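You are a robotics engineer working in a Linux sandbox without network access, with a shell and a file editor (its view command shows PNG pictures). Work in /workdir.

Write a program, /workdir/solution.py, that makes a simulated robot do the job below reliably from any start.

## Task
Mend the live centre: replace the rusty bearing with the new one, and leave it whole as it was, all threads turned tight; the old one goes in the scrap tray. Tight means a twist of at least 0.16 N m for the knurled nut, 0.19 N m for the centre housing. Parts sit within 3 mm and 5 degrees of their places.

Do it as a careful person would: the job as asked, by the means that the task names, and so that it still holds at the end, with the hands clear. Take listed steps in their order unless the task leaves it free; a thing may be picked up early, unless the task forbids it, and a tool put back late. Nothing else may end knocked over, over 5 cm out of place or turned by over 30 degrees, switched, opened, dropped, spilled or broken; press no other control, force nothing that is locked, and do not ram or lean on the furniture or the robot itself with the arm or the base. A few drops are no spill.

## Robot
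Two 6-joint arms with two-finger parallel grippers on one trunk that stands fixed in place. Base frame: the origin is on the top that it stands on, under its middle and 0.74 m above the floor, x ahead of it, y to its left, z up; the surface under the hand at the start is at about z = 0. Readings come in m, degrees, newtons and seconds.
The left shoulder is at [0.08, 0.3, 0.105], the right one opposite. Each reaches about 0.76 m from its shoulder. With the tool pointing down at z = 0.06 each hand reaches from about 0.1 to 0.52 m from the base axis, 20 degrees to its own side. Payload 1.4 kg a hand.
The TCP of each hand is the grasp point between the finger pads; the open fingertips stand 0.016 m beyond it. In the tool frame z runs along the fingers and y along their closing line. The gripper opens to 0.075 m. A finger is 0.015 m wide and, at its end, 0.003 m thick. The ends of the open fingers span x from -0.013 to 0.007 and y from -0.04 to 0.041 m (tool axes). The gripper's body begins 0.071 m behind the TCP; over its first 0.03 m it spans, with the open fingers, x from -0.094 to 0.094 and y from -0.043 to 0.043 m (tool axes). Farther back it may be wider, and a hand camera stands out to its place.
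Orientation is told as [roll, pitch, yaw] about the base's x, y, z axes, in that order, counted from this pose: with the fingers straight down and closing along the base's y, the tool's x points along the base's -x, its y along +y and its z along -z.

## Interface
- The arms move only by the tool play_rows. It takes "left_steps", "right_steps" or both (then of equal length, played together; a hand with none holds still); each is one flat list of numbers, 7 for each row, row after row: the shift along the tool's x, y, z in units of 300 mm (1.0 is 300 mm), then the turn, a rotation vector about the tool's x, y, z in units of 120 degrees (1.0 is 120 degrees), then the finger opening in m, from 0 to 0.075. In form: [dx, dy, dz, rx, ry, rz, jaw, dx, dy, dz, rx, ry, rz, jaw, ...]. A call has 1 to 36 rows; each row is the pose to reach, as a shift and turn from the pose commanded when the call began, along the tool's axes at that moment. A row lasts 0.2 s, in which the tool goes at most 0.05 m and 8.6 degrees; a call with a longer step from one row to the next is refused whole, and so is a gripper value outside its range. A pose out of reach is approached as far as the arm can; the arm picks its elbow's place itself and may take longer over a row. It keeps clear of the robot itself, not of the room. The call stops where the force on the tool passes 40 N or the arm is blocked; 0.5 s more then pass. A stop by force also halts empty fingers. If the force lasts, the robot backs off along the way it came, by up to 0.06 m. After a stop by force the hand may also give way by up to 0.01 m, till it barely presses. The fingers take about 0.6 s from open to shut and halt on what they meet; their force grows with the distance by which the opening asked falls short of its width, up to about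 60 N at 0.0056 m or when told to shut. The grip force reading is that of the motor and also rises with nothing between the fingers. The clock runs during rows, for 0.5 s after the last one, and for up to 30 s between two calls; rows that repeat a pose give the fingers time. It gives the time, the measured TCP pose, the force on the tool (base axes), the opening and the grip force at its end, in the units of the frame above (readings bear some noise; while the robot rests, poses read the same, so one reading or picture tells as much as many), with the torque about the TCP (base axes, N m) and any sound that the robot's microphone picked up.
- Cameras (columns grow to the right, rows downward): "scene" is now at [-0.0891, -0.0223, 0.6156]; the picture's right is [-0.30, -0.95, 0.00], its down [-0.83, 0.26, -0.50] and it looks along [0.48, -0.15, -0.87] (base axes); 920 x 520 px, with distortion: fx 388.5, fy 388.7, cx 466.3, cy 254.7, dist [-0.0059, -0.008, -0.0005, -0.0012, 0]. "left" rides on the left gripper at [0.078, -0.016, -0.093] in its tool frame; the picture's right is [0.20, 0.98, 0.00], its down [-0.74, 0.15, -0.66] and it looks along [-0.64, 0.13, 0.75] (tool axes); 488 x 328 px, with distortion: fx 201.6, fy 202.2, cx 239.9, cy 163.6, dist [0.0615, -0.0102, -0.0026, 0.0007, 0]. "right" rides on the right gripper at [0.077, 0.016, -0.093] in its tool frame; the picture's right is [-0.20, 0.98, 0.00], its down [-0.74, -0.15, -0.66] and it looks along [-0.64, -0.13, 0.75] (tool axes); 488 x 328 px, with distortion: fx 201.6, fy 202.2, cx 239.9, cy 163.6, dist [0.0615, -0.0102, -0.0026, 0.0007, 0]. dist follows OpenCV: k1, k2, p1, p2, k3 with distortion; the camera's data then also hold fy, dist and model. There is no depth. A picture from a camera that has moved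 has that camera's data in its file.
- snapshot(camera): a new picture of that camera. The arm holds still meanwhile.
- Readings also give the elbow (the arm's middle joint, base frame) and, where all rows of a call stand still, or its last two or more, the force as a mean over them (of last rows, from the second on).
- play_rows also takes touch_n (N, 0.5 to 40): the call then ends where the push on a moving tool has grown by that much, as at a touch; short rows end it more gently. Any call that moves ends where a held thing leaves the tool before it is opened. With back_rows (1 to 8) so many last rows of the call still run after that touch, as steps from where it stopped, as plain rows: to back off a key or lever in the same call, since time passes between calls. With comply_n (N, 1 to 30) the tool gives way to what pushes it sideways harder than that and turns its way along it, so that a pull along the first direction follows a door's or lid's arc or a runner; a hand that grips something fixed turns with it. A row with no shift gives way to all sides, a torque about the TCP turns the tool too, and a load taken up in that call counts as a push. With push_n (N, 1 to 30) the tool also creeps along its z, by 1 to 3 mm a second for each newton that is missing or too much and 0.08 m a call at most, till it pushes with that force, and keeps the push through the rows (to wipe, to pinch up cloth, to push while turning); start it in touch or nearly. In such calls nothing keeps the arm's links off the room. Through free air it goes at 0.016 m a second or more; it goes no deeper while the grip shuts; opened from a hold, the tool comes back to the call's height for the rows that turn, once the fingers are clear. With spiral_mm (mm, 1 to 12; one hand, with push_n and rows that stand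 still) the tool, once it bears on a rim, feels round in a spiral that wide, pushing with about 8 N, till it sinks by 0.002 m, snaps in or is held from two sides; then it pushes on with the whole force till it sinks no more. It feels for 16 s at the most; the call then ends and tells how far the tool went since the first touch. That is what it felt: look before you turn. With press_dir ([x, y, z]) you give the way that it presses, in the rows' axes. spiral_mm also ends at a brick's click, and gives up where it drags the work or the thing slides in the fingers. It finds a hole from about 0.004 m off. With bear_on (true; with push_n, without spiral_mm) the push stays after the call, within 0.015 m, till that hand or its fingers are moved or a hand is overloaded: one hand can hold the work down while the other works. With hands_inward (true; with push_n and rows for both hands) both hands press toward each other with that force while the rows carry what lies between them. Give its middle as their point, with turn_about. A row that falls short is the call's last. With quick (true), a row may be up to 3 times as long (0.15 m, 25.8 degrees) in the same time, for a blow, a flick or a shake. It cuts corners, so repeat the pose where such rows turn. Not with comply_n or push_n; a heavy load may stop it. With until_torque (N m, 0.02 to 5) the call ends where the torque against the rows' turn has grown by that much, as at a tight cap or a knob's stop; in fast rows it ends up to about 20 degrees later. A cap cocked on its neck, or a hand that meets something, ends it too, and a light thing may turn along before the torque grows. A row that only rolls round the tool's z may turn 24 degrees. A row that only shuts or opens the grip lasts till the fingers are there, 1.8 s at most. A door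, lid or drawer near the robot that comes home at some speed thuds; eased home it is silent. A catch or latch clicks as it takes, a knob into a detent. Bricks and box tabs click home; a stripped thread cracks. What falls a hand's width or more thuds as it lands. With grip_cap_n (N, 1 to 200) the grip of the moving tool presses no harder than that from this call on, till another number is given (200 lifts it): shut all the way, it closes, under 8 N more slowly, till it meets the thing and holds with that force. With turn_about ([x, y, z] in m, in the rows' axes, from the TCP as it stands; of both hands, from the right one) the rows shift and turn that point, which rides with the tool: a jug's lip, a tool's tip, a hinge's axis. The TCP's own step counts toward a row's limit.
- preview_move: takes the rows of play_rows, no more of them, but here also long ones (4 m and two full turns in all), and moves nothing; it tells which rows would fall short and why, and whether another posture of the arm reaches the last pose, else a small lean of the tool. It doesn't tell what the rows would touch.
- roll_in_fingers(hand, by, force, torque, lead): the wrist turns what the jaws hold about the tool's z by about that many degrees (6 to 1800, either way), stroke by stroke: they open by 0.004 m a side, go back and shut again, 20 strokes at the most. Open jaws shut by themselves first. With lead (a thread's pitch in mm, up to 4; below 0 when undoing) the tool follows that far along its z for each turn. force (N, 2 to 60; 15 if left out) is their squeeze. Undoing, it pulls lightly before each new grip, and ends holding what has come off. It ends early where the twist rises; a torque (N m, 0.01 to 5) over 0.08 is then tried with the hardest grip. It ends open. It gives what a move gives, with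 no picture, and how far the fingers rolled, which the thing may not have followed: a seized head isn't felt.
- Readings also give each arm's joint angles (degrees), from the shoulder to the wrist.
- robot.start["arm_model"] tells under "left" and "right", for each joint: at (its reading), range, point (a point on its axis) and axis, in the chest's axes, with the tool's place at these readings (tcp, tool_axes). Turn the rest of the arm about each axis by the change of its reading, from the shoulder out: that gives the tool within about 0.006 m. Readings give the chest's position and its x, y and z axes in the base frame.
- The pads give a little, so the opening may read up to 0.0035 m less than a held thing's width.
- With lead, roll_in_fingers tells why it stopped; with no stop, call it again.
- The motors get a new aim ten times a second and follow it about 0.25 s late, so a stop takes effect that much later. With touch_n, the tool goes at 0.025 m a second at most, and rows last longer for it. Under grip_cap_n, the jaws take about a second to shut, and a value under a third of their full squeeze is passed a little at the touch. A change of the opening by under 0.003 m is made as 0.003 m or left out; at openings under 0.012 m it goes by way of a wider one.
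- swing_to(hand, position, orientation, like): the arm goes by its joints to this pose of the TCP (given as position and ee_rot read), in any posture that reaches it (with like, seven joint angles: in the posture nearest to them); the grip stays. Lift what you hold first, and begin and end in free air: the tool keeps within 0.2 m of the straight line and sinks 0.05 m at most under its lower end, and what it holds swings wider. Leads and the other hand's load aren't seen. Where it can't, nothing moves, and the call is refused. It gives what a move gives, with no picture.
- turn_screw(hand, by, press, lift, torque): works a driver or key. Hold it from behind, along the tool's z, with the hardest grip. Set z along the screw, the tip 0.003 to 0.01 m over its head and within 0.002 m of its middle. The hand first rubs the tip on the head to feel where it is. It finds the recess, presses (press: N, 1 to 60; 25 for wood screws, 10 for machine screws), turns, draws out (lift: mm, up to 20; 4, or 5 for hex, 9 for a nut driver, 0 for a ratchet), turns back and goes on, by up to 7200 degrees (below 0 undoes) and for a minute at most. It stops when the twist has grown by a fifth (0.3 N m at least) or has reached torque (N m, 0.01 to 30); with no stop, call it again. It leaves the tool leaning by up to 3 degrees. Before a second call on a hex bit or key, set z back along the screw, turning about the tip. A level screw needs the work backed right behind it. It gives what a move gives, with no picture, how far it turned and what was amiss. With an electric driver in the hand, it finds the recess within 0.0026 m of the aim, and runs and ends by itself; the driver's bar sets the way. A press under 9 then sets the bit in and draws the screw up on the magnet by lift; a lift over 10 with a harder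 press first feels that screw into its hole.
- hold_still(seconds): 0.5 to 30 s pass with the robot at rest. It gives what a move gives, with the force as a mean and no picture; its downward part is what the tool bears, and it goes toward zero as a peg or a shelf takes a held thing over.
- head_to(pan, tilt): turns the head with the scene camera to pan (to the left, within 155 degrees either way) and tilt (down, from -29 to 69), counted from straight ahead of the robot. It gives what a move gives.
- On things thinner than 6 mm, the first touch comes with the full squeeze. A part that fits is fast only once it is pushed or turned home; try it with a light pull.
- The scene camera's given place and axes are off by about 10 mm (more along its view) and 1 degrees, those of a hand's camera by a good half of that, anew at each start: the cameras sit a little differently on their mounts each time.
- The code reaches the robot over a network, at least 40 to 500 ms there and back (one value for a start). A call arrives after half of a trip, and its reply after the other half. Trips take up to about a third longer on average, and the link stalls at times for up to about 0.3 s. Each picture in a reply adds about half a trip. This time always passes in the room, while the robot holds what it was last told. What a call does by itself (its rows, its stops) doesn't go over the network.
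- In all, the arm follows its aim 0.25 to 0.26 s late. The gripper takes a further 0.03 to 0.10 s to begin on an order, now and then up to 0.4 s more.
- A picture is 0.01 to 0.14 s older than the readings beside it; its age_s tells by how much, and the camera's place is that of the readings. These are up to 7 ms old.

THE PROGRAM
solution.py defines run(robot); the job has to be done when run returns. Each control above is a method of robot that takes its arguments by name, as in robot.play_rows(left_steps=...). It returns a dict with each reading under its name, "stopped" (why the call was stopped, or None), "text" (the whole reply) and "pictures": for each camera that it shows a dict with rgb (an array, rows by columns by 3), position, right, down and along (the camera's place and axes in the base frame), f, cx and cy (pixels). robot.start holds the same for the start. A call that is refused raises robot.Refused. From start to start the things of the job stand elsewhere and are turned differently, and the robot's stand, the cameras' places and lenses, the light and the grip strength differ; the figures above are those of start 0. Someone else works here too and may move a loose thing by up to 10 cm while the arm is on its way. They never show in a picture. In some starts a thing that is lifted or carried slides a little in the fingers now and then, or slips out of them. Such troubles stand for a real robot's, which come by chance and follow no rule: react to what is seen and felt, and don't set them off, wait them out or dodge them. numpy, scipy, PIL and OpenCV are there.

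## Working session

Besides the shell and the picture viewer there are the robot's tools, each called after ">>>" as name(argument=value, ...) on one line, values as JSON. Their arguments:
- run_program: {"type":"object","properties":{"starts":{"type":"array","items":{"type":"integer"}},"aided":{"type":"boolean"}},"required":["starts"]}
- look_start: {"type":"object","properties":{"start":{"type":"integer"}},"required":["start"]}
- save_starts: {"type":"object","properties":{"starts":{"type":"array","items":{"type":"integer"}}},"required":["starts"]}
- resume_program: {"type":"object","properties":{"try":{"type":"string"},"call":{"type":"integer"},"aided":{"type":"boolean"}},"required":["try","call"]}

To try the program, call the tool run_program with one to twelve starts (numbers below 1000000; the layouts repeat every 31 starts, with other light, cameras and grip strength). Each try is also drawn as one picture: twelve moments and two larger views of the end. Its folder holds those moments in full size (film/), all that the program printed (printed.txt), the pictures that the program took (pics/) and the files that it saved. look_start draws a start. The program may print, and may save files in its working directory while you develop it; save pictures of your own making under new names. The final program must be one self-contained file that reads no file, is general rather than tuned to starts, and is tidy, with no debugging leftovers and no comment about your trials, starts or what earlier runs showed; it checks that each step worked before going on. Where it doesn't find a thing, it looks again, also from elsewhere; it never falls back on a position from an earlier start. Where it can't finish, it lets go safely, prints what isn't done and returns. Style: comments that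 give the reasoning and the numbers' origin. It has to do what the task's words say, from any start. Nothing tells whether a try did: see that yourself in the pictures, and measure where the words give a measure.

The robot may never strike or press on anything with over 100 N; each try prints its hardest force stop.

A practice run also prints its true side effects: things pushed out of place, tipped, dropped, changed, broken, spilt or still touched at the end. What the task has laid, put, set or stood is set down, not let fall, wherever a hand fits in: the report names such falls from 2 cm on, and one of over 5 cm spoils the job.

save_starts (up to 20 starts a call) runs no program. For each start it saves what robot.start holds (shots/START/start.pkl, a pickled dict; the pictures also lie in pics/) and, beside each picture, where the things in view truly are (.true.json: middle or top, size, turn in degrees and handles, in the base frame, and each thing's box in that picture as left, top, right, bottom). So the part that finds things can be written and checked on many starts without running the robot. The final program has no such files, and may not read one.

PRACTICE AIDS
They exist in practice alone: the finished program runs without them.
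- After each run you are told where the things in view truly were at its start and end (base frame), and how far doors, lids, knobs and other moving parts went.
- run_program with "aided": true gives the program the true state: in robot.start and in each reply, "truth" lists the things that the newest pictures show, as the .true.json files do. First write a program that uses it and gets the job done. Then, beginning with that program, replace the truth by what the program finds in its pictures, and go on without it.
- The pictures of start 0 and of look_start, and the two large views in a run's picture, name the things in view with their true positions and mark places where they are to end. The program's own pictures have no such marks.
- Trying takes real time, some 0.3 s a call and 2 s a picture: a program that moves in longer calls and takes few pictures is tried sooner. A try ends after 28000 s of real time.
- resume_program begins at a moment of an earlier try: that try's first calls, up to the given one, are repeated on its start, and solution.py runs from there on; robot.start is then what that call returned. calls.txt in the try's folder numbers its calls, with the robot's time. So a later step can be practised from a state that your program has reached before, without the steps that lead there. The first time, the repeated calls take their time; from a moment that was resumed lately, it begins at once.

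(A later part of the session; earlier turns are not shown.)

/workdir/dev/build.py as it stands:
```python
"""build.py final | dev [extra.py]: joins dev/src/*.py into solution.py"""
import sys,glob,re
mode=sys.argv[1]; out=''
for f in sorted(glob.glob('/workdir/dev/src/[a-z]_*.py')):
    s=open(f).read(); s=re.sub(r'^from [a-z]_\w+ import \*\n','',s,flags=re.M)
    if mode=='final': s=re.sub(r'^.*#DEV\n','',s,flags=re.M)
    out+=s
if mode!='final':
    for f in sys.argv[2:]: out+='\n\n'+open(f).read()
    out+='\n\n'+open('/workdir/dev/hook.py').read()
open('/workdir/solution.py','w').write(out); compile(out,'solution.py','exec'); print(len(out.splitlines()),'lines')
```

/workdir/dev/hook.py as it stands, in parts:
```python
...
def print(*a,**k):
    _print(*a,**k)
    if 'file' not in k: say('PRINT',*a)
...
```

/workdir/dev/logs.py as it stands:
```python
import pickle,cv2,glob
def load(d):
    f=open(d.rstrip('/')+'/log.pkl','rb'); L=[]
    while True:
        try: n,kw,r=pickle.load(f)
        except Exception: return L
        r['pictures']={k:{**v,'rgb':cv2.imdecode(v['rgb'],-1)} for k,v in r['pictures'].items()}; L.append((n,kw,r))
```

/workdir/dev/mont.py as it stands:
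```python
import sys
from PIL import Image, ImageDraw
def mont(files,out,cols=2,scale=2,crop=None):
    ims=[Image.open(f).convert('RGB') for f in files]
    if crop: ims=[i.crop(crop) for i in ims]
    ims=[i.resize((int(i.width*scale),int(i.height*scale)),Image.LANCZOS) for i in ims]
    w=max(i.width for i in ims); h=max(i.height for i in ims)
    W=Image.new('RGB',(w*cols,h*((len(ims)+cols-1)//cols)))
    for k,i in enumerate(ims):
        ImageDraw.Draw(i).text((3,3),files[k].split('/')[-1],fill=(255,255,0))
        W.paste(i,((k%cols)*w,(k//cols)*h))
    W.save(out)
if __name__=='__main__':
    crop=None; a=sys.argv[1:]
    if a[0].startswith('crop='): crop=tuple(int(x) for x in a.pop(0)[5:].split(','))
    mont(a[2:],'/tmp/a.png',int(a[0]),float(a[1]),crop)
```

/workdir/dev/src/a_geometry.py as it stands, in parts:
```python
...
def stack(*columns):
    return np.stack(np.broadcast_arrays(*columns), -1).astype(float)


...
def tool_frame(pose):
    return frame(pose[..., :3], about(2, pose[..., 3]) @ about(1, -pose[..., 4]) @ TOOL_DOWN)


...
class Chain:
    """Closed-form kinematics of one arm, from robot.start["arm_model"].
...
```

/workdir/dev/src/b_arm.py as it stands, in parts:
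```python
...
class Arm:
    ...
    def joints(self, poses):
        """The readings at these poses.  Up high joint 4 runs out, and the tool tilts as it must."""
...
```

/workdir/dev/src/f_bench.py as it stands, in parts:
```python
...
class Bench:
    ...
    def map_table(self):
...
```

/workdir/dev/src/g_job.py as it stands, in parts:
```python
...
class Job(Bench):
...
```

```bash
cd /workdir; cat runs/018_start2/out.txt | cut -c1-330 | head -120; echo ======; cat runs/018_start1/out.txt | cut -c1-330; ls runs/018_start2/views
```

```text
  fingers left [0.97: o0.97 c0.96 t1.00] [-0.0002, -0.0024, -0.005, 0.0038, -0.0018, 0.0026]
  fingers right [0.98: o0.98 c0.97 t1.00] [-0.0006, 0.0022, -0.0047, 0.0075, -0.0028, -0.0013]
    #1 t=1.1 swing l n=0 p=[395.8, 291.4, 117.7] e=[-1.3, 0.7, 0.3] F=[-0.2, -0.2, 0.0] Tz=0.0 o=0.075 g=0.1 
        T new bearing [0.187, 0.076, 0.006] tilt 0 z [0.0, 0.011]
        T centre housing [0.19, -0.11, 0.124] tilt 0 z [0.046, 0.202]
        T scrap tray [0.2, -0.44, 0.013] tilt 0 z [0.0, 0.025]
        T leaflet [0.391, -0.203, 0.133] tilt 0 z [0.0, 0.265]
    #2 t=3.7 play_ l n=10 p=[272.2, 294.4, 415.9] e=[-0.1, -66.6, -1.6] F=[0.3, 1.2, -1.1] Tz=0.0 o=0.075 g=0.0 
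    #3 t=4.5 swing r n=0 p=[237.8, -461.6, 124.8] e=[0.3, -0.1, -1.4] F=[0.1, -0.6, 0.9] Tz=-0.02 o=0.075 g=0.0 
    #4 t=7.1 play_ r n=10 p=[272.1, -296.4, 409.9] e=[-0.6, -65.3, 2.0] F=[0.6, -1.3, 2.3] Tz=0.09 o=0.075 g=0.0 
    #5 t=8.3 head_ r n=0 p=[273.0, -299.2, 411.0] e=[-0.1, -65.7, 0.2] F=[0.1, -1.2, 1.9] Tz=0.07 o=0.075 g=0.2 
    #6 snapshot scene
  feet [1.00: o1.00 c0.98 t1.00] [0.004, -0.0015, 0.0306, 0.0077, 0.0134, 0.008]
  fixture [1.00: o1.00 c1.00 t0.96] [0.1902, -0.1102, -0.0006, 0.2914] 
  leaflet [0.77: o0.77 c0.81 t0.68] [0.3938, -0.2044, -0.0007, -94.3983]
  tray [0.93: o0.93 c0.84 t0.90] [0.2013, -0.4418, -0.0065, 92.1841]
  spy new bearing [0.92: o0.92 c0.96 t0.94] [0.1866, 0.0758, 0.0002, 0.0] tint [ 0.01 -0.67 -0.1 ]
  stance yaw_rel 0 tilt 10 room 46
    #7 t=12.6 play_ r n=8 p=[137.9, -187.7, 170.2] e=[-0.3, -9.5, 55.2] F=[2.0, -0.9, 1.0] Tz=0.05 o=0.075 g=0.2 
    #8 snapshot right
  fixture [0.95: o0.95 c0.99 t0.73] [0.8778, -0.0991, -0.6962, 1.0421, -0.4104, 0.1598] shift [-4.21 -0.21  3.14  0.79 -0.25]
=== centre housing: park
  stance yaw_rel 0 tilt 35 room 114
    #9 t=15.2 play_ r n=6 p=[198.1, -108.8, 232.0] e=[-0.6, -16.9, 55.5] F=[-0.5, -2.7, -3.4] Tz=0.08 o=0.06 g=0.2 
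  swing (np.int64(250), np.int64(-125), np.int64(125), 0)
    #10 t=17.2 play_ r n=6 p=[195.2, -112.0, 155.8] e=[-1.0, -0.4, 55.2] F=[-0.5, -0.3, 0.4] Tz=0.02 o=0.06 g=0.1 
    #11 snapshot right
  fixture [1.00: o1.00 c1.00 t0.77] [0.6469, -0.2732, 0.0131, 0.1368, -0.5414, -0.1539] shift [ 1.22  0.4  -2.61  0.08  0.37]
  mounted centre housing [0.64: o0.64 c0.75 t0.76] [0.19, -0.1107, 0.047, -0.0] tint [-0.97 -0.08 -0.03]
    #12 t=22.8 play_ r n=22 p=[196.8, -113.7, 162.1] e=[-0.2, 1.3, 178.2] F=[2.4, -0.7, 1.1] Tz=-0.09 o=0.0227 g=58.9 
  stroke turned 0.68 twist 0.09 lag [-0.06 -0.57  0.63  1.57 -1.41 -2.1 ]
    #13 t=29.4 play_ r n=28 p=[195.9, -114.0, 163.5] e=[0.1, 1.1, 178.5] F=[-0.8, 1.2, 1.9] Tz=-0.08 o=0.0228 g=59.3 
        T centre housing [0.19, -0.11, 0.126] tilt 0 z [0.048, 0.204]
  stroke turned 1.36 twist 0.08 lag [-0.16 -0.73  0.86  1.11  0.37 -1.96]
    #14 t=36.0 play_ r n=28 p=[196.7, -114.0, 164.5] e=[0.2, 1.1, 178.3] F=[0.6, 1.6, 0.5] Tz=-0.08 o=0.0228 g=59.2 
  stroke turned 2.04 twist 0.08 lag [-0.09 -0.9   1.    1.06  0.3  -1.98]
    #15 t=42.6 play_ r n=28 p=[196.0, -114.1, 166.1] e=[0.0, 0.9, 178.5] F=[-0.2, 0.3, 1.7] Tz=-0.1 o=0.0226 g=59.2 
        T centre housing [0.19, -0.11, 0.128] tilt 0 z [0.05, 0.206]
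  stroke turned 2.72 twist 0.1 lag [-0.   -0.75  1.04  0.96  0.58 -1.75]
    #16 t=49.1 play_ r n=28 p=[198.5, -112.9, 168.8] e=[0.3, -1.7, 177.9] F=[-2.3, -2.5, 3.9] Tz=-0.08 o=0.0226 g=58.8 
        T centre housing [0.192, -0.11, 0.129] tilt 1 z [0.05, 0.207]
  stroke turned 3.40 twist 0.08 lag [-0.4   1.12 -0.26 -0.08 -2.11 -2.18]
    #17 t=50.8 play_ r n=28 p=[198.9, -113.1, 169.2] e=[0.4, -1.5, 178.3] F=[-0.6, -0.9, -0.1] Tz=0.01 o=0.0376 g=0.1 ['right hand out of reach, approached as far as the arm can: row 2 (row 2: joint 4, 6 at its end (1 is at the shoulder); short by 0.005 m and 23.0 degrees)']
        T centre housing [0.19, -0.11, 0.129] tilt 0 z [0.051, 0.207]
    #18 t=51.5 swing r n=0 p=[198.9, -113.1, 169.2] e=[0.4, -1.5, 178.3] F=[0.0, -0.1, 0.1] Tz=0.03 o=0.0376 g=0.0 
  stroke turned 4.08 twist 0.03 lag [0. 0. 0. 0. 0. 0.]
PRINT Centre housing: the fingers lost it in turning; trying again.
    #19 t=52.9 play_ r n=3 p=[235.0, -92.0, 159.5] e=[-3.5, -15.3, 165.5] F=[-2.0, -4.5, -2.4] Tz=0.1 o=0.0555 g=1.3 
        T centre housing [0.19, -0.105, 0.13] tilt 4 z [0.05, 0.21]
   REFUSED play_rows row 4 steps farther than a row can; nothing moved
Traceback (most recent call last):
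  File "solution.py", line 1130, in carry
    self.take_off(part) if part.mounted else self.take_up(part)
    ~~~~~~~~~~~~~^^^^^^
  File "solution.py", line 1300, in take_off
    self.unscrew(part)
    ~~~~~~~~~~~~^^^^^^
  File "solution.py", line 1438, in unscrew
    if self.stroke(part, low, high, tilt, HARD_GRIP) > TIGHT:    # the fingers slid round it
       ~~~~~~~~~~~^^^^^^^^^^^^^^^^^^^^^^^^^^^^^^^^^^
  File "solution.py", line 1428, in stroke
    raise Trouble("the fingers lost it in turning")
<run_path>.Trouble: the fingers lost it in turning

During handling of the above exception, another exception occurred:

Traceback (most recent call last):
  File "solution.py", line 1547, in run
    try: _run(Logged(robot))
         ~~~~^^^^^^^^^^^^^^^
  File "solution.py", line 1480, in run
    job.mend()
    ~~~~~~~~^^
  File "solution.py", line 1105, in mend
    self.carry(part, self.park)
    ~~~~~~~~~~^^^^^^^^^^^^^^^^^
  File "solution.py", line 1136, in carry
    self.recover()
    ~~~~~~~~~~~~^^
  File "solution.py", line 1149, in recover
    arm.line(np.r_[here[:2], max(here[2], clear if over_shaft else 0.06), here[3:]], rest=1)
    ~~~~~~~~^^^^^^^^^^^^^^^^^^^^^^^^^^^^^^^^^^^^^^^^^^^^^^^^^^^^^^^^^^^^^^^^^^^^^^^^^^^^^^^^
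  File "solution.py", line 276, in line
    return self.follow(here + shares[:, None] * change, **options)
           ~~~~~~~~~~~^^^^^^^^^^^^^^^^^^^^^^^^^^^^^^^^^^^^^^^^^^^^
  File "solution.py", line 266, in follow
    done = self.play(*map(np.array, zip(*rows[1:], *rows[-1:] * rest)), **options)
  File "solution.py", line 225, in play
    reply = self.robot.play_rows(**{self.side + "_steps": rows.ravel().tolist()}, quick=True, **options)
  File "solution.py", line 1527, in call
    try: r=getattr(s.robot,name)(**kw)
           ~~~~~~~~~~~~~~~~~~~~~^^^^^^
Refused: row 4 steps farther than a row can; nothing moved

END sim 52.9 calls 19 real 77 cpu 3
======
  fingers left [0.99: o0.99 c0.97 t1.00] [0.001, -0.0041, 0.0109, 0.0076, 0.0062, 0.0159]
  fingers right [0.97: o0.97 c0.96 t1.00] [0.0058, -0.0009, 0.0014, 0.0007, 0.0011, -0.0062]
    #1 t=1.1 swing l n=0 p=[307.0, 292.2, 117.9] e=[-1.4, -0.1, 0.3] F=[0.2, 0.9, 0.4] Tz=0.02 o=0.0749 g=0.1 
        T new bearing [0.225, 0.278, 0.006] tilt 0 z [0.0, 0.011]
        T centre housing [0.19, 0.19, 0.124] tilt 0 z [0.046, 0.202]
        T leaflet [0.468, 0.167, 0.133] tilt 0 z [0.0, 0.265]
        T scrap tray [0.2, -0.14, 0.013] tilt 0 z [0.0, 0.025]
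    #2 t=3.8 play_ l n=10 p=[272.1, 294.4, 411.7] e=[0.8, -65.7, -2.2] F=[-0.2, -1.5, 1.3] Tz=0.06 o=0.0749 g=0.1 
    #3 t=4.7 swing r n=0 p=[400.8, -292.0, 122.2] e=[1.2, 0.1, -0.5] F=[-0.7, -0.4, 0.3] Tz=0.0 o=0.0749 g=0.1 
    #4 t=7.4 play_ r n=10 p=[270.7, -295.9, 415.2] e=[-0.3, -66.0, 1.4] F=[-0.1, 0.2, -1.4] Tz=-0.05 o=0.0749 g=0.1 
    #5 t=8.6 head_ r n=0 p=[270.9, -295.9, 415.7] e=[-0.3, -66.1, 1.4] F=[0.2, 0.3, -1.0] Tz=-0.04 o=0.0749 g=0.1 
    #6 snapshot scene
  feet [0.98: o0.98 c0.98 t1.00] [-0.0037, 0.0043, 0.0034, -0.0071, -0.0098, -0.0008]
  fixture [1.00: o1.00 c0.98 t0.88] [0.1905, 0.1899, -0.0004, -0.2074] 
  leaflet [0.79: o0.79 c0.96 t0.81] [0.4722, 0.1683, -0.0007, -84.5972]
  tray [0.97: o0.97 c1.00 t0.85] [0.2041, -0.1422, -0.0102, 91.7993]
  spy new bearing [0.92: o0.92 c0.82 t0.82] [0.2258, 0.278, -0.0001, 0.0] tint [ 0.2  -0.62 -0.1 ]
  stance yaw_rel 0 tilt 10 room -1000
PRINT Looking again: the hand has no room there.
  stance yaw_rel 30 tilt 10 room -1000
PRINT Looking again: the hand has no room there.
  stance yaw_rel -30 tilt 10 room -1000
PRINT Looking again: the hand has no room there.
PRINT Not done: the hand camera does not find the fixture.
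END sim 8.6 calls 6 real 14 cpu 2
v006_survey.jpg
v008_right.jpg
v011_right.jpg
```

```bash
cd /workdir; cat > /tmp/t1.py <<'E'
import sys; sys.path[:0]=['/workdir/dev','/workdir/dev/src']
from logs import load
from g_job import *
np.set_printoptions(precision=2,suppress=True,linewidth=200)
L=load('runs/018_start2')
st=L[0][2]
print(st['arm_model']['right']['range'])
ch=Chain(st['arm_model']['right'],np.array(st['chest position']))
print(ch.base,ch.out,ch.links,ch.crook,ch.hand,ch.limits)
for i in range(11,len(L)):
    n,kw,r=L[i]; print(i,n,r.get('right_joint angles'), r.get('stopped'))
print(np.array(L[17][1]['right_steps']).reshape(-1,7)[:5]*[300,300,300,120,120,120,1000])
print(L[17][2]['text'])
for r in np.arange(0.1,0.5,0.02):
    zs=np.arange(0,0.3,0.002)
    out=[]
    for yaw in (0,90,125):
        q=ch.joints(tool_frame(stack(ch.base[0]+r,ch.base[1],zs,yaw,0)))
        ok=((q>ch.limits[0])&(q<ch.limits[1])).all(-1)
        out.append((zs[ok].min(),zs[ok].max()) if ok.any() else None)
    print(round(r,2),np.array(out).ravel()*1000 if None not in out else out)
E
python3 /tmp/t1.py
```

```text
[[-148.0, 173.0], [-88.0, 118.0], [0.0, 0.0], [2.0, 175.0], [-88.0, 88.0], [2.0, 178.0], [-118.0, 118.0]]
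[ 0.06 -0.3   0.11] 0.019961212388028962 [0.26 0.25 0.07] 13.761228583757998 [0.04 0.   0.17] [[-148.  -88.    2.  -88.    2. -118.]
 [ 173.  118.  175.   88.  178.  118.]]
11 snapshot None None
12 play_rows [64.5, -13.7, 0.0, 108.4, 84.6, 91.1, -113.7] None
13 play_rows [64.6, -13.5, 0.0, 107.9, 85.3, 91.0, -113.8] None
14 play_rows [64.6, -13.3, 0.0, 107.5, 85.6, 91.1, -113.8] None
15 play_rows [64.5, -13.4, 0.0, 107.2, 85.9, 90.8, -114.0] None
16 play_rows [62.3, -11.5, 0.0, 104.6, 87.9, 88.6, -115.6] None
17 play_rows [62.3, -11.6, 0.0, 104.6, 87.9, 88.8, -116.0] None
18 swing_to [62.3, -11.6, 0.0, 104.6, 87.9, 88.8, -116.0] None
19 play_rows [48.6, -0.3, 0.0, 95.8, 88.3, 74.7, -117.0] None
20 play_rows None None
[[ 0.   -0.    0.   -0.   -0.   -0.   38.  ]
 [ 4.26  1.   -4.19  2.5  -4.1  23.59 38.  ]
 [ 6.39 -2.18 -4.65  2.98  3.56 43.53 38.  ]
 [ 8.8  -0.36 -3.85  4.21  3.49 64.99 38.  ]
 [ 8.68 -0.44 -2.87  5.33  3.31 85.65 38.  ]]
clock: 50.8
left_position: [0.2723, 0.2934, 0.4194]
left_ee_rot: [0.3, -67.3, -2.3]
left_contact_force: [-0.3, 0.1, -1.0]
left_ft_torque: [-0.04, 0.07, 0.02]
left_opening: 0.075
left_grip_force: 0.1
left_joint angles: [1.5, -30.7, 0.0, 73.5, 69.9, 89.6, -0.3]
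left_elbow: [-0.055, 0.3031, 0.3319]
right_position: [0.1989, -0.1131, 0.1692]
right_ee_rot: [0.4, -1.5, 178.3]
right_contact_force: [-0.6, -0.9, -0.1]
right_ft_torque: [-0.03, 0.0, 0.01]
right_opening: 0.0376
right_grip_force: 0.1
right_joint angles: [62.3, -11.6, 0.0, 104.6, 87.9, 88.8, -116.0]
right_elbow: [0.045, -0.3288, 0.3641]
right hand out of reach, approached as far as the arm can: row 2 (row 2: joint 4, 6 at its end (1 is at the shoulder); short by 0.005 m and 23.0 degrees)
right joints allow a turn about the tool's z of: [250.0, 0.0]
chest position: [0.0, -0.0, 0.1051]
chest axes: [[1.0, 0.0, 0.0], [0.0, 1.0, 0.0], [0.0, 0.0, 1.0]]
head pan, tilt: [-0.1, 62.1]
0.1 [  0. 148.   0. 128.   0. 104.]
0.12 [  0. 158.   0. 140.   0. 120.]
0.14 [  0. 166.   0. 150.   0. 134.]
0.16 [  0. 172.   0. 160.   0. 146.]
0.18 [  0. 176.   0. 166.   0. 156.]
0.2 [  0. 178.   0. 172.   0. 164.]
0.22 [  0. 180.   0. 176.   0. 170.]
0.24 [  0. 178.   0. 178.   0. 174.]
0.26 [  0. 176.   0. 180.   0. 178.]
0.28 [  0. 172.   0. 178.   0. 180.]
0.3 [  0. 168.   0. 176.   0. 180.]
0.32 [(np.float64(0.0), np.float64(0.16)), (np.float64(0.0), np.float64(0.17400000000000002)), None]
0.34 [(np.float64(0.0), np.float64(0.152)), (np.float64(0.0), np.float64(0.168)), None]
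0.36 [(np.float64(0.0), np.float64(0.14)), (np.float64(0.0), np.float64(0.162)), None]
0.38 [(np.float64(0.0), np.float64(0.128)), (np.float64(0.0), np.float64(0.152)), None]
0.4 [(np.float64(0.0), np.float64(0.112)), (np.float64(0.0), np.float64(0.14200000000000002)), None]
0.42 [(np.float64(0.0), np.float64(0.09)), (np.float64(0.0), np.float64(0.128)), None]
0.44 [(np.float64(0.0), np.float64(0.066)), (np.float64(0.0), np.float64(0.112)), None]
0.46 [(np.float64(0.0), np.float64(0.032)), (np.float64(0.0), np.float64(0.092)), None]
0.48 [None, (np.float64(0.0), np.float64(0.068)), None]
```

```bash
cd /workdir; cat dev/x1.py; cat > dev/x2.py <<'E'
def run(robot):
    job=Job(robot); job.map_table()
E
python3 dev/build.py dev dev/x2.py; cat shots/2/*scene.true.json shots/2/pics/*scene*.true.json 2>/dev/null | head -c 1800; ls shots/2 shots/2/pics
```

```text
def run(robot):
    for side in('left','right'):
        a=Arm(robot,side); p=a.pose; b=a.bearing_to(p)
        up=np.r_[p[:2],0.3,p[3:]]; st=np.r_[a.base+.22*np.array([cosd(b),sind(b)]),.41,b,65]
        up[4]=180-a.joints(up)[1:4].sum(); lift=np.linspace(p,up*[1,1,1,1,0],6)[1:]
        a.follow(np.r_[lift,np.linspace(up,st,4)[1:]],rest=1)
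    robot.head_to(pan=0,tilt=66); robot.snapshot(camera='scene')
1553 lines
{"time_s": 0.0, "things": [{"name": "new bearing", "centre": [0.187, 0.076, 0.006], "size": [0.035, 0.035, 0.011], "yaw": 82.0, "tilt": 0, "foot_top_z": [0.0, 0.011], "box": [360, 378, 382, 401]}, {"name": "centre housing", "centre": [0.19, -0.11, 0.124], "size": [0.047, 0.047, 0.156], "yaw": -90.0, "tilt": 0, "foot_top_z": [0.046, 0.202], "box": [465, 295, 498, 366]}, {"name": "scrap", "top": [0.2, -0.44, 0.004], "size": [0.124, 0.094], "yaw": -88.0}, {"name": "scrap tray", "centre": [0.2, -0.44, 0.013], "size": [0.13, 0.1, 0.025], "yaw": -88.0, "tilt": 0, "foot_top_z": [0.0, 0.025], "box": [601, 288, 670, 344]}, {"name": "leaflet", "centre": [0.391, -0.203, 0.133], "size": [0.42, 0.193, 0.265], "yaw": -94.0, "tilt": 0, "foot_top_z": [0.0, 0.265], "box": [376, 136, 617, 319]}]}shots/2:
pics
start.pkl

shots/2/pics:
000_left.json
000_left.png
000_left.true.json
000_right.json
000_right.png
000_right.true.json
000_scene.json
000_scene.png
000_scene.true.json
```

>>> run_program(starts=[12,13,14,15,16,17,18,19,20,21], aided=true)

```text
start 12: the program ran to its end; ended at 9 s after 6 calls; force stops 0; side effects: none; picture: runs/019_start12/film.png
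truly, at the start (base frame, m): new bearing middle [0.287, -0.085, 0.006], turned -60.0 degrees; centre housing middle [0.19, -0.16, 0.124], turned -90.0 degrees; leaflet middle [0.448, -0.104, 0.133], turned -88.0 degrees; scrap tray middle [0.2, -0.49, 0.013], turned -88.0 degrees
truly, at the end (base frame, m): new bearing middle [0.287, -0.085, 0.006], turned -60.0 degrees; centre housing middle [0.19, -0.16, 0.124], turned -90.0 degrees; scrap top [0.2, -0.49, 0.004], turned -88.0 degrees; leaflet middle [0.448, -0.104, 0.133], turned -88.0 degrees

start 13: the program ran to its end; ended at 10 s after 6 calls; force stops 0; side effects: none; picture: runs/019_start13/film.png
truly, at the start (base frame, m): new bearing middle [0.259, -0.177, 0.006], turned 34.0 degrees; centre housing middle [0.19, -0.21, 0.124], turned -90.0 degrees; scrap top [0.2, -0.54, 0.004], turned -88.0 degrees; leaflet middle [0.465, -0.127, 0.133], turned -100.0 degrees; scrap tray middle [0.2, -0.54, 0.013], turned -88.0 degrees
truly, at the end (base frame, m): new bearing middle [0.259, -0.177, 0.006], turned 34.0 degrees; centre housing middle [0.19, -0.21, 0.124], turned -90.0 degrees; scrap top [0.2, -0.54, 0.004], turned -88.0 degrees; leaflet middle [0.465, -0.127, 0.133], turned -100.0 degrees

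start 14: the program ran to its end; ended at 9 s after 6 calls; force stops 0; side effects: none; picture: runs/019_start14/film.png
truly, at the start (base frame, m): new bearing middle [0.081, 0.091, 0.006], turned -179.0 degrees; centre housing middle [0.19, 0.09, 0.124], turned -90.0 degrees; scrap top [0.2, -0.24, 0.004], turned -88.0 degrees; leaflet middle [0.444, 0.205, 0.133], turned -70.0 degrees; scrap tray middle [0.2, -0.24, 0.013], turned -88.0 degrees
truly, at the end (base frame, m): new bearing middle [0.081, 0.091, 0.006], turned -179.0 degrees; centre housing middle [0.19, 0.09, 0.124], turned -90.0 degrees; scrap top [0.2, -0.24, 0.004], turned -88.0 degrees; leaflet middle [0.444, 0.205, 0.133], turned -70.0 degrees; scrap tray middle [0.2, -0.24, 0.013], turned -88.0 degrees

start 15: the program ran to its end; ended at 10 s after 6 calls; force stops 0; side effects: none; picture: runs/019_start15/film.png
truly, at the start (base frame, m): new bearing middle [0.174, -0.03, 0.006], turned -19.0 degrees; centre housing middle [0.14, -0.11, 0.124], turned -90.0 degrees; leaflet middle [0.409, -0.234, 0.133], turned -87.0 degrees; scrap tray middle [0.15, -0.44, 0.013], turned -88.0 degrees
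truly, at the end (base frame, m): new bearing middle [0.174, -0.03, 0.006], turned -19.0 degrees; centre housing middle [0.14, -0.11, 0.124], turned -90.0 degrees; scrap top [0.15, -0.44, 0.004], turned -88.0 degrees; leaflet middle [0.409, -0.234, 0.133], turned -87.0 degrees; scrap tray middle [0.15, -0.44, 0.013], turned -88.0 degrees

start 16: the program ran to its end; ended at 9 s after 6 calls; force stops 0; side effects: none; picture: runs/019_start16/film.png
truly, at the start (base frame, m): new bearing middle [0.227, 0.175, 0.006], turned -84.0 degrees; centre housing middle [0.19, -0.06, 0.124], turned -90.0 degrees; leaflet middle [0.38, 0.065, 0.133], turned -90.0 degrees; scrap tray middle [0.2, -0.39, 0.013], turned -88.0 degrees
truly, at the end (base frame, m): new bearing middle [0.227, 0.175, 0.006], turned -84.0 degrees; centre housing middle [0.19, -0.06, 0.124], turned -90.0 degrees; scrap top [0.2, -0.39, 0.004], turned -88.0 degrees; leaflet middle [0.38, 0.065, 0.133], turned -90.0 degrees; scrap tray middle [0.2, -0.39, 0.013], turned -88.0 degrees

start 17: the program ran to its end; ended at 11 s after 6 calls; force stops 0; side effects: none; picture: runs/019_start17/film.png
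truly, at the start (base frame, m): new bearing middle [0.226, -0.168, 0.006], turned 93.0 degrees; centre housing middle [0.14, -0.16, 0.124], turned -90.0 degrees; scrap top [0.15, -0.49, 0.004], turned -88.0 degrees; leaflet middle [0.404, -0.039, 0.133], turned -82.0 degrees; scrap tray middle [0.15, -0.49, 0.013], turned -88.0 degrees
truly, at the end (base frame, m): new bearing middle [0.226, -0.168, 0.006], turned 93.0 degrees; centre housing middle [0.14, -0.16, 0.124], turned -90.0 degrees; scrap top [0.15, -0.49, 0.004], turned -88.0 degrees; leaflet middle [0.404, -0.039, 0.133], turned -82.0 degrees

start 18: the program ran to its end; ended at 11 s after 6 calls; force stops 0; side effects: none; picture: runs/019_start18/film.png
truly, at the start (base frame, m): new bearing middle [0.125, 0.155, 0.006], turned 41.0 degrees; centre housing middle [0.19, -0.06, 0.124], turned -90.0 degrees; scrap tray middle [0.2, -0.39, 0.013], turned -88.0 degrees; leaflet middle [0.363, 0.042, 0.133], turned -92.0 degrees
truly, at the end (base frame, m): new bearing middle [0.125, 0.155, 0.006], turned 41.0 degrees; centre housing middle [0.19, -0.06, 0.124], turned -90.0 degrees; scrap top [0.2, -0.39, 0.004], turned -88.0 degrees; scrap tray middle [0.2, -0.39, 0.013], turned -88.0 degrees; leaflet middle [0.334, 0.045, 0.133], turned -85.0 degrees

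start 19: the program ran to its end; ended at 9 s after 6 calls; force stops 0; side effects: none; picture: runs/019_start19/film.png
truly, at the start (base frame, m): new bearing middle [0.01, -0.108, 0.006], turned 46.0 degrees; centre housing middle [0.212, -0.156, 0.124], turned -45.0 degrees; scrap top [0.453, -0.382, 0.004], turned -43.0 degrees; scrap tray middle [0.453, -0.382, 0.013], turned -43.0 degrees; leaflet middle [0.306, 0.046, 0.133], turned -43.0 degrees
truly, at the end (base frame, m): new bearing middle [0.01, -0.108, 0.006], turned 46.0 degrees; centre housing middle [0.212, -0.156, 0.124], turned -45.0 degrees; scrap top [0.453, -0.382, 0.004], turned -43.0 degrees; leaflet middle [0.299, 0.042, 0.133], turned -41.0 degrees

start 20: the program ran to its end; ended at 9 s after 6 calls; force stops 0; side effects: none; picture: runs/019_start20/film.png
truly, at the start (base frame, m): new bearing middle [0.302, 0.153, 0.006], turned 115.0 degrees; centre housing middle [0.19, 0.19, 0.124], turned -90.0 degrees; scrap top [0.2, -0.14, 0.004], turned -88.0 degrees; leaflet middle [0.475, 0.208, 0.133], turned -79.0 degrees; scrap tray middle [0.2, -0.14, 0.013], turned -88.0 degrees
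truly, at the end (base frame, m): new bearing middle [0.302, 0.153, 0.006], turned 115.0 degrees; centre housing middle [0.19, 0.19, 0.124], turned -90.0 degrees; scrap top [0.2, -0.14, 0.004], turned -88.0 degrees; leaflet middle [0.475, 0.208, 0.133], turned -79.0 degrees; scrap tray middle [0.2, -0.14, 0.013], turned -88.0 degrees

start 21: the program ran to its end; ended at 11 s after 6 calls; force stops 0; side effects: none; picture: runs/019_start21/film.png
truly, at the start (base frame, m): new bearing middle [0.19, 0.204, 0.006], turned 97.0 degrees; centre housing middle [0.19, 0.09, 0.124], turned -90.0 degrees; scrap top [0.2, -0.24, 0.004], turned -88.0 degrees; leaflet middle [0.418, 0.112, 0.133], turned -91.0 degrees; scrap tray middle [0.2, -0.24, 0.013], turned -88.0 degrees
truly, at the end (base frame, m): new bearing middle [0.19, 0.204, 0.006], turned 97.0 degrees; centre housing middle [0.19, 0.09, 0.124], turned -90.0 degrees; scrap top [0.2, -0.24, 0.004], turned -88.0 degrees; leaflet middle [0.418, 0.112, 0.133], turned -91.0 degrees; scrap tray middle [0.2, -0.24, 0.013], turned -88.0 degrees
```

>>> run_program(starts=[22,23,24,25,26,27,28,29,30], aided=true)

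```text
start 22: the program ran to its end; ended at 10 s after 6 calls; force stops 0; side effects: none; picture: runs/020_start22/film.png
truly, at the start (base frame, m): new bearing middle [0.137, 0.081, 0.006], turned -164.0 degrees; centre housing middle [0.19, 0.19, 0.124], turned -90.0 degrees; scrap top [0.2, -0.14, 0.004], turned -88.0 degrees; leaflet middle [0.438, 0.245, 0.133], turned -107.0 degrees; scrap tray middle [0.2, -0.14, 0.013], turned -88.0 degrees
truly, at the end (base frame, m): new bearing middle [0.137, 0.081, 0.006], turned -164.0 degrees; centre housing middle [0.19, 0.19, 0.124], turned -90.0 degrees; scrap top [0.2, -0.14, 0.004], turned -88.0 degrees; leaflet middle [0.438, 0.245, 0.133], turned -107.0 degrees; scrap tray middle [0.2, -0.14, 0.013], turned -88.0 degrees

start 23: the program ran to its end; ended at 11 s after 6 calls; force stops 0; side effects: none; picture: runs/020_start23/film.png
truly, at the start (base frame, m): centre housing middle [0.14, -0.16, 0.124], turned -90.0 degrees; scrap top [0.15, -0.49, 0.004], turned -88.0 degrees; leaflet middle [0.44, -0.192, 0.133], turned -98.0 degrees; scrap tray middle [0.15, -0.49, 0.013], turned -88.0 degrees
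truly, at the end (base frame, m): new bearing middle [0.215, -0.172, 0.006], turned -80.0 degrees; centre housing middle [0.14, -0.16, 0.124], turned -90.0 degrees; scrap top [0.15, -0.49, 0.004], turned -88.0 degrees; leaflet middle [0.44, -0.192, 0.133], turned -98.0 degrees

start 24: the program ran to its end; ended at 9 s after 6 calls; force stops 0; side effects: none; picture: runs/020_start24/film.png
truly, at the start (base frame, m): new bearing middle [0.238, 0.222, 0.006], turned 104.0 degrees; centre housing middle [0.19, -0.11, 0.124], turned -90.0 degrees; scrap top [0.2, -0.44, 0.004], turned -88.0 degrees; scrap tray middle [0.2, -0.44, 0.013], turned -88.0 degrees; leaflet middle [0.389, -0.031, 0.133], turned -91.0 degrees
truly, at the end (base frame, m): new bearing middle [0.238, 0.222, 0.006], turned 104.0 degrees; centre housing middle [0.19, -0.11, 0.124], turned -90.0 degrees; scrap top [0.2, -0.44, 0.004], turned -88.0 degrees; scrap tray middle [0.2, -0.44, 0.013], turned -88.0 degrees; leaflet middle [0.389, -0.031, 0.133], turned -91.0 degrees

start 25: the program ran to its end; ended at 9 s after 6 calls; force stops 0; side effects: none; picture: runs/020_start25/film.png
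truly, at the start (base frame, m): new bearing middle [0.209, 0.073, 0.006], turned 175.0 degrees; centre housing middle [0.19, -0.11, 0.124], turned -90.0 degrees; scrap tray middle [0.2, -0.44, 0.013], turned -88.0 degrees; leaflet middle [0.409, -0.004, 0.133], turned -77.0 degrees
truly, at the end (base frame, m): new bearing middle [0.209, 0.073, 0.006], turned 175.0 degrees; centre housing middle [0.19, -0.11, 0.124], turned -90.0 degrees; scrap top [0.2, -0.44, 0.004], turned -88.0 degrees; scrap tray middle [0.2, -0.44, 0.013], turned -88.0 degrees

start 26: the program ran to its end; ended at 11 s after 6 calls; force stops 0; side effects: none; picture: runs/020_start26/film.png
truly, at the start (base frame, m): new bearing middle [0.132, 0.174, 0.006], turned 110.0 degrees; centre housing middle [0.19, 0.09, 0.124], turned -90.0 degrees; scrap top [0.2, -0.24, 0.004], turned -88.0 degrees; scrap tray middle [0.2, -0.24, 0.013], turned -88.0 degrees; leaflet middle [0.419, 0.011, 0.133], turned -99.0 degrees
truly, at the end (base frame, m): new bearing middle [0.132, 0.174, 0.006], turned 110.0 degrees; centre housing middle [0.19, 0.09, 0.124], turned -90.0 degrees; scrap top [0.2, -0.24, 0.004], turned -88.0 degrees; scrap tray middle [0.2, -0.24, 0.013], turned -88.0 degrees

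start 27: the program ran to its end; ended at 9 s after 6 calls; force stops 0; side effects: none; picture: runs/020_start27/film.png
truly, at the start (base frame, m): new bearing middle [0.167, 0.083, 0.006], turned -175.0 degrees; centre housing middle [0.19, -0.11, 0.124], turned -90.0 degrees; leaflet middle [0.45, -0.21, 0.133], turned -84.0 degrees; scrap tray middle [0.2, -0.44, 0.013], turned -88.0 degrees
truly, at the end (base frame, m): new bearing middle [0.167, 0.083, 0.006], turned -175.0 degrees; centre housing middle [0.19, -0.11, 0.124], turned -90.0 degrees; scrap top [0.2, -0.44, 0.004], turned -88.0 degrees; leaflet middle [0.45, -0.21, 0.133], turned -84.0 degrees; scrap tray middle [0.2, -0.44, 0.013], turned -88.0 degrees

start 28: the program ran to its end; ended at 10 s after 6 calls; force stops 0; side effects: none; picture: runs/020_start28/film.png
truly, at the start (base frame, m): new bearing middle [0.074, 0.163, 0.006], turned -179.0 degrees; centre housing middle [0.19, 0.09, 0.124], turned -90.0 degrees; scrap top [0.2, -0.24, 0.004], turned -88.0 degrees; leaflet middle [0.414, 0.129, 0.133], turned -102.0 degrees; scrap tray middle [0.2, -0.24, 0.013], turned -88.0 degrees
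truly, at the end (base frame, m): new bearing middle [0.074, 0.163, 0.006], turned -179.0 degrees; centre housing middle [0.19, 0.09, 0.124], turned -90.0 degrees; scrap top [0.2, -0.24, 0.004], turned -88.0 degrees; leaflet middle [0.414, 0.129, 0.133], turned -102.0 degrees; scrap tray middle [0.2, -0.24, 0.013], turned -88.0 degrees

start 29: the program ran to its end; ended at 9 s after 6 calls; force stops 0; side effects: none; picture: runs/020_start29/film.png
truly, at the start (base frame, m): new bearing middle [0.198, 0.084, 0.006], turned 156.0 degrees; centre housing middle [0.19, -0.11, 0.124], turned -90.0 degrees; scrap tray middle [0.2, -0.44, 0.013], turned -88.0 degrees; leaflet middle [0.409, -0.015, 0.133], turned -78.0 degrees
truly, at the end (base frame, m): new bearing middle [0.198, 0.084, 0.006], turned 156.0 degrees; centre housing middle [0.19, -0.11, 0.124], turned -90.0 degrees; scrap top [0.2, -0.44, 0.004], turned -88.0 degrees; scrap tray middle [0.2, -0.44, 0.013], turned -88.0 degrees

start 30: the program crashed; ended at 15 s after 10 calls; force stops 0; side effects: none; picture: runs/020_start30/film.png
truly, at the start (base frame, m): new bearing middle [0.066, -0.137, 0.006], turned 152.0 degrees; centre housing middle [0.141, -0.085, 0.124], turned -45.0 degrees; scrap top [0.382, -0.311, 0.004], turned -43.0 degrees; scrap tray middle [0.382, -0.311, 0.013], turned -43.0 degrees; leaflet middle [0.254, 0.074, 0.133], turned -31.0 degrees
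truly, at the end (base frame, m): new bearing middle [0.066, -0.137, 0.006], turned 152.0 degrees; centre housing middle [0.141, -0.085, 0.124], turned -45.0 degrees; scrap top [0.382, -0.311, 0.004], turned -43.0 degrees; leaflet middle [0.254, 0.074, 0.133], turned -31.0 degrees; scrap tray middle [0.382, -0.311, 0.013], turned -43.0 degrees
Traceback (most recent call last):
  File "solution.py", line 1551, in run
    try: _run(Logged(robot))
         ~~~~^^^^^^^^^^^^^^^
  File "solution.py", line 1487, in run
    job=Job(robot); job.map_table()
                    ~~~~~~~~~~~~~^^
  File "solution.py", line 994, in map_table
    raise Trouble("the live centre or its leaflet is not to be seen")
<run_path>.Trouble: the live centre or its leaflet is not to be seen
```

```bash
cd /workdir; for s in 019_start18 019_start19 020_start30; do echo == $s; cut -c1-200 runs/$s/out.txt | grep -v "^    ~\|^  File"| head -34; done; for d in runs/019_start* runs/020_start*; do echo $d $(grep -h "^  fixture\|^  leaflet\|^  tray\|^  spy\|^  feet" $d/out.txt | sed -E 's/\] \[.*//; s/spy new//'); done; python3 dev/mont.py 2 1 runs/019_start18/pics/000_scene.png runs/019_start18/pics/*6_scene.png runs/019_start19/pics/000_scene.png runs/019_start19/pics/*6_scene.png runs/020_start30/pics/000_scene.png runs/020_start30/pics/*6_scene.png || ls runs/019_start18/pics
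```

```text
== 019_start18
  fingers left [0.99: o0.99 c0.97 t1.00] [0.0024, -0.0034, 0.0084, 0.0022, 0.0003, 0.0038]
  fingers right [1.00: o1.00 c1.00 t1.00] [-0.0026, -0.0038, -0.0079, -0.0027, -0.0014, 0.0001]
    #1 t=1.4 swing l n=0 p=[407.1, 293.9, 105.2] e=[-1.2, -0.3, -1.3] F=[-1.1, -0.3, -0.6] Tz=-0.03 o=0.075 g=0.0 
        T new bearing [0.125, 0.155, 0.006] tilt 0 z [0.0, 0.011]
        T centre housing [0.19, -0.06, 0.124] tilt 0 z [0.046, 0.202]
        T scrap tray [0.2, -0.39, 0.013] tilt 0 z [0.0, 0.025]
        T leaflet [0.363, 0.042, 0.133] tilt 0 z [0.0, 0.265]
    #2 t=4.3 play_ l n=10 p=[271.2, 298.2, 411.8] e=[0.3, -65.6, -0.4] F=[-0.3, -1.5, -1.8] Tz=0.03 o=0.075 g=0.1 
        T leaflet [0.334, 0.045, 0.133] tilt 0 z [0.0, 0.265]
    #3 t=5.6 swing r n=0 p=[399.5, -292.3, 122.0] e=[1.1, 0.5, -0.6] F=[-0.5, -0.8, 0.0] Tz=0.02 o=0.075 g=0.1 
    #4 t=8.7 play_ r n=10 p=[270.7, -296.3, 418.4] e=[0.3, -66.7, 0.9] F=[-0.1, 1.3, -0.6] Tz=-0.06 o=0.075 g=0.1 
    #5 t=10.4 head_ r n=0 p=[270.7, -296.2, 418.6] e=[0.3, -66.8, 0.9] F=[-0.6, 0.7, -0.9] Tz=-0.03 o=0.075 g=0.0 
    #6 snapshot scene
  feet [1.00: o1.00 c0.99 t1.00] [-0.0018, 0.0038, -0.0157, -0.0055, -0.0102, 0.005]
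  fixture [0.96: o0.96 c0.96 t0.97] [0.1902, -0.0595, 0.0001, -0.0879] 
  leaflet [0.62: o0.62 c0.80 t0.77] [0.3369, 0.0458, -0.0006, -84.5771]
  tray [0.75: o0.75 c0.78 t0.88] [0.2033, -0.3907, -0.002, 92.1456]
  spy new bearing [0.89: o0.89 c0.92 t0.98] [0.1249, 0.1551, -0.0001, 0.0] tint [-0.   -0.77 -0.12]
END sim 10.4 calls 6 real 14 cpu 2
== 019_start19
  fingers left [1.00: o1.00 c0.96 t1.00] [0.0049, -0.003, 0.0004, 0.0044, 0.003, -0.0004]
  fingers right [0.99: o0.99 c0.95 t1.00] [-0.0022, -0.0035, 0.0074, 0.0049, 0.0012, -0.0031]
    #1 t=1.2 swing l n=0 p=[298.6, 242.0, 116.1] e=[-1.1, 0.3, -0.2] F=[1.5, -0.6, -0.4] Tz=-0.02 o=0.0749 g=0.1 
        T new bearing [0.01, -0.108, 0.006] tilt 0 z [0.0, 0.011]
        T centre housing [0.212, -0.156, 0.124] tilt 0 z [0.046, 0.202]
        T scrap tray [0.453, -0.382, 0.013] tilt 0 z [0.0, 0.025]
        T leaflet [0.306, 0.046, 0.133] tilt 0 z [0.0, 0.265]
    #2 t=3.9 play_ l n=10 p=[269.1, 250.3, 411.5] e=[1.0, -65.3, -14.2] F=[-0.4, -2.0, 1.2] Tz=0.06 o=0.0749 g=0.1 
        T leaflet [0.299, 0.042, 0.133] tilt 0 z [0.0, 0.265]
    #3 t=4.8 swing r n=0 p=[401.3, -292.7, 123.0] e=[1.0, 0.0, -0.5] F=[0.0, -0.1, 0.4] Tz=0.01 o=0.0749 g=0.1 
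    #4 t=7.5 play_ r n=10 p=[271.7, -294.9, 414.9] e=[-0.1, -66.1, 1.3] F=[-0.3, 2.0, -1.4] Tz=-0.06 o=0.0749 g=0.1 
    #5 t=9.0 head_ r n=0 p=[271.9, -294.9, 415.1] e=[-0.2, -66.1, 1.5] F=[-0.3, 1.5, -2.4] Tz=-0.08 o=0.0749 g=0.1 
    #6 snapshot scene
  feet [1.00: o1.00 c0.92 t1.00] [-0.0015, -0.0006, -0.0028, -0.0043, -0.0009, 0.0006]
  fixture [0.97: o0.97 c1.00 t0.80] [0.213, -0.156, -0.0005, 44.9698] 
  leaflet [0.83: o0.83 c0.85 t0.83] [0.2997, 0.045, -0.0003, -41.1286]
  tray [1.00: o1.00 c0.98 t0.94] [0.4514, -0.3821, 0.0014, 137.0054]
  spy new bearing [0.75: o0.75 c1.00 t0.88] [0.0105, -0.1088, -0.0005, 0.0] tint [-0.09 -0.88 -0.11]
END sim 9.0 calls 6 real 13 cpu 2
== 020_start30
  fingers left [1.00: o1.00 c0.98 t1.00] [0.0005, 0.0006, 0.0077, -0.0077, -0.0, 0.0075]
  fingers right [0.98: o0.98 c0.97 t1.00] [0.0056, -0.0031, -0.0005, 0.0019, 0.0076, 0.0007]
    #1 t=1.2 swing l n=0 p=[299.3, 240.4, 121.7] e=[-0.9, 0.2, -0.7] F=[-0.2, 0.1, 0.0] Tz=0.0 o=0.075 g=0.1 
        T new bearing [0.066, -0.137, 0.006] tilt 0 z [0.0, 0.011]
        T centre housing [0.141, -0.085, 0.124] tilt 0 z [0.046, 0.202]
        T scrap tray [0.382, -0.311, 0.013] tilt 0 z [0.0, 0.025]
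        T leaflet [0.254, 0.074, 0.133] tilt 0 z [0.0, 0.265]
    #2 t=3.8 play_ l n=10 p=[267.0, 251.6, 412.5] e=[0.5, -65.6, -14.1] F=[-0.5, -0.8, 1.8] Tz=0.06 o=0.075 g=0.1 
    #3 t=4.7 swing r n=0 p=[397.8, -291.5, 126.9] e=[1.3, 1.0, -0.2] F=[-0.2, -0.1, 0.2] Tz=-0.03 o=0.075 g=0.1 
    #4 t=7.4 play_ r n=10 p=[272.8, -295.5, 412.6] e=[0.4, -66.2, 1.0] F=[0.6, 0.0, -2.7] Tz=-0.04 o=0.075 g=0.2 
    #5 t=8.9 head_ r n=0 p=[272.8, -295.7, 412.8] e=[0.2, -66.3, 1.2] F=[-0.3, -0.9, -2.4] Tz=0.0 o=0.075 g=0.1 
    #6 snapshot scene
  feet [-0.01: o0.32 c-0.00 t1.00] [-0.0044, 0.0013, -0.0156, -0.0021, -0.0061, -0.0069]
  fixture [0.10: o0.15 c0.07 t0.53] [-0.0015, -0.6195, 0.0001, 7.1336] 
  leaflet [0.38: o0.38 c0.30 t0.29] [0.2846, 0.175, -0.0, -23.8311]
    #7 t=11.9 head_ r n=0 p=[272.7, -295.7, 413.5] e=[0.2, -66.3, 1.2] F=[0.0, -0.3, -2.5] Tz=-0.02 o=0.075 g=0.1 
    #8 snapshot scene
  feet [0.16: o0.30 c0.11 t1.00] [0.0123, 0.0073, -0.0362, -0.0185, 0.0331, 0.0101]
  fixture [0.29: o0.29 c0.22 t0.43] [0.0101, 0.6752, -0.0001, 100.8983] 
  leaflet [0.17: o0.44 c0.11 t0.26] [0.4801, 0.1031, -0.0, -7.1037]
    #9 t=14.8 head_ r n=0 p=[272.7, -295.7, 413.8] e=[0.2, -66.4, 1.2] F=[-0.2, 0.7, -2.3] Tz=-0.05 o=0.075 g=0.0 
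    #10 snapshot scene
  feet [-0.03: o0.26 c-0.02 t1.00] [-0.0014, 0.0029, -0.0192, -0.0038, -0.0034, -0.0116]
  fixture [0.26: o0.46 c0.17 t0.61] [0.4833, -0.6929, 0.0001, 45.8197] 
  leaflet [0.23: o0.52 c0.45 t0.11] [0.2338, -0.3869, 0.0, -43.8691]
Traceback (most recent call last):
<run_path>.Trouble: the live centre or its leaflet is not to be seen

END sim 14.8 calls 10 real 24 cpu 4
runs/019_start12 feet [0.98: o0.98 c1.00 t1.00 fixture [1.00: o1.00 c1.00 t0.97 leaflet [0.79: o0.79 c0.97 t0.75 tray [1.00: o1.00 c0.92 t0.89 bearing [0.94: o0.94 c0.87 t0.95
runs/019_start13 feet [1.00: o1.00 c0.99 t1.00 fixture [0.99: o0.99 c0.95 t0.89 leaflet [0.73: o0.73 c0.92 t0.76 tray [0.97: o0.97 c0.93 t0.88 bearing [0.81: o0.81 c0.73 t0.77
runs/019_start14 feet [1.00: o1.00 c0.99 t1.00 fixture [1.00: o1.00 c0.99 t0.95 leaflet [0.71: o0.71 c0.98 t0.85 tray [1.00: o1.00 c0.93 t0.86 bearing [0.86: o0.86 c0.99 t0.99
runs/019_start15 feet [1.00: o1.00 c0.99 t1.00 fixture [0.96: o0.96 c0.95 t0.98 leaflet [0.77: o0.77 c0.95 t0.76 tray [0.70: o0.70 c0.60 t0.60 bearing [0.92: o0.92 c0.84 t0.97
runs/019_start16 feet [1.00: o1.00 c0.98 t1.00 fixture [1.00: o1.00 c1.00 t0.98 leaflet [0.75: o0.75 c0.89 t0.80 tray [0.70: o0.70 c0.78 t0.90 bearing [0.89: o0.89 c0.89 t0.74
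runs/019_start17 feet [1.00: o1.00 c0.97 t1.00 fixture [1.00: o1.00 c0.98 t0.90 leaflet [0.77: o0.77 c0.95 t0.79 tray [0.70: o0.70 c0.60 t0.80 bearing [0.94: o0.94 c0.72 t0.80
runs/019_start18 feet [1.00: o1.00 c0.99 t1.00 fixture [0.96: o0.96 c0.96 t0.97 leaflet [0.62: o0.62 c0.80 t0.77 tray [0.75: o0.75 c0.78 t0.88 bearing [0.89: o0.89 c0.92 t0.98
runs/019_start19 feet [1.00: o1.00 c0.92 t1.00 fixture [0.97: o0.97 c1.00 t0.80 leaflet [0.83: o0.83 c0.85 t0.83 tray [1.00: o1.00 c0.98 t0.94 bearing [0.75: o0.75 c1.00 t0.88
runs/019_start20 feet [1.00: o1.00 c0.98 t1.00 fixture [1.00: o1.00 c1.00 t0.88 leaflet [0.79: o0.79 c0.95 t0.85 tray [0.75: o0.75 c1.00 t0.84 bearing [0.94: o0.94 c0.89 t0.67
runs/019_start21 feet [0.98: o0.98 c1.00 t1.00 fixture [1.00: o1.00 c1.00 t0.95 leaflet [0.71: o0.71 c0.89 t0.79 tray [1.00: o1.00 c0.93 t0.87 bearing [0.92: o0.92 c0.85 t0.98
runs/020_start22 feet [1.00: o1.00 c0.97 t1.00 fixture [1.00: o1.00 c0.99 t0.85 leaflet [0.67: o0.67 c0.75 t0.84 tray [1.00: o1.00 c0.96 t0.83 bearing [0.86: o0.86 c0.96 t0.86
runs/020_start23 feet [1.00: o1.00 c0.98 t1.00 fixture [1.00: o1.00 c0.98 t0.92 leaflet [0.79: o0.79 c0.94 t0.72 tray [0.72: o0.72 c0.64 t0.80 bearing [0.78: o0.78 c0.57 t0.63
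runs/020_start24 feet [1.00: o1.00 c0.99 t1.00 fixture [0.96: o0.96 c0.99 t0.98 leaflet [0.65: o0.65 c0.93 t0.79 tray [0.95: o0.95 c0.84 t0.89 bearing [0.92: o0.92 c0.88 t0.84
runs/020_start25 feet [0.98: o0.98 c0.98 t1.00 fixture [1.00: o1.00 c0.99 t0.97 leaflet [0.77: o0.77 c0.93 t0.77 tray [0.93: o0.93 c0.85 t0.90 bearing [0.94: o0.94 c0.94 t0.89
runs/020_start26 feet [0.98: o0.98 c0.99 t1.00 fixture [1.00: o1.00 c0.99 t0.91 leaflet [0.71: o0.71 c0.89 t0.81 tray [1.00: o1.00 c0.86 t0.88 bearing [0.89: o0.89 c0.90 t0.94
runs/020_start27 feet [1.00: o1.00 c0.98 t1.00 fixture [1.00: o1.00 c1.00 t0.96 leaflet [0.69: o0.69 c0.93 t0.78 tray [0.95: o0.95 c0.85 t0.89 bearing [0.92: o0.92 c0.97 t0.92
runs/020_start28 feet [0.98: o0.98 c1.00 t1.00 fixture [1.00: o1.00 c1.00 t0.95 leaflet [0.67: o0.67 c0.91 t0.75 tray [1.00: o1.00 c0.92 t0.84 bearing [0.92: o0.92 c0.94 t0.90
runs/020_start29 feet [1.00: o1.00 c0.99 t1.00 fixture [1.00: o1.00 c1.00 t0.95 leaflet [0.77: o0.77 c0.94 t0.73 tray [0.97: o0.97 c0.87 t0.90 bearing [0.97: o0.97 c0.96 t0.96
runs/020_start30 feet [-0.01: o0.32 c-0.00 t1.00 fixture [0.10: o0.15 c0.07 t0.53 leaflet [0.38: o0.38 c0.30 t0.29 feet [0.16: o0.30 c0.11 t1.00 fixture [0.29: o0.29 c0.22 t0.43 leaflet [0.17: o0.44 c0.11 t0.26 feet [-0.03: o0.26 c-0.02 t1.00 fixture [0.26: o0.46 c0.17 t0.61 leaflet [0.23: o0.52 c0.45 t0.11
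000_left.json
000_left.png
000_right.json
000_right.png
000_scene.json
000_scene.png
007_scene.json
007_scene.pngTraceback (most recent call last):
  File "/workdir/dev/mont.py", line 16, in <module>
    mont(a[2:],'/tmp/a.png',int(a[0]),float(a[1]),crop)
    ~~~~^^^^^^^^^^^^^^^^^^^^^^^^^^^^^^^^^^^^^^^^^^^^^^^
  File "/workdir/dev/mont.py", line 4, in mont
    ims=[Image.open(f).convert('RGB') for f in files]
         ~~~~~~~~~~^^^
    fp = builtins.open(filename, "rb")
FileNotFoundError: [Errno 2] No such file or directory: 'runs/019_start18/pics/*6_scene.png'
```

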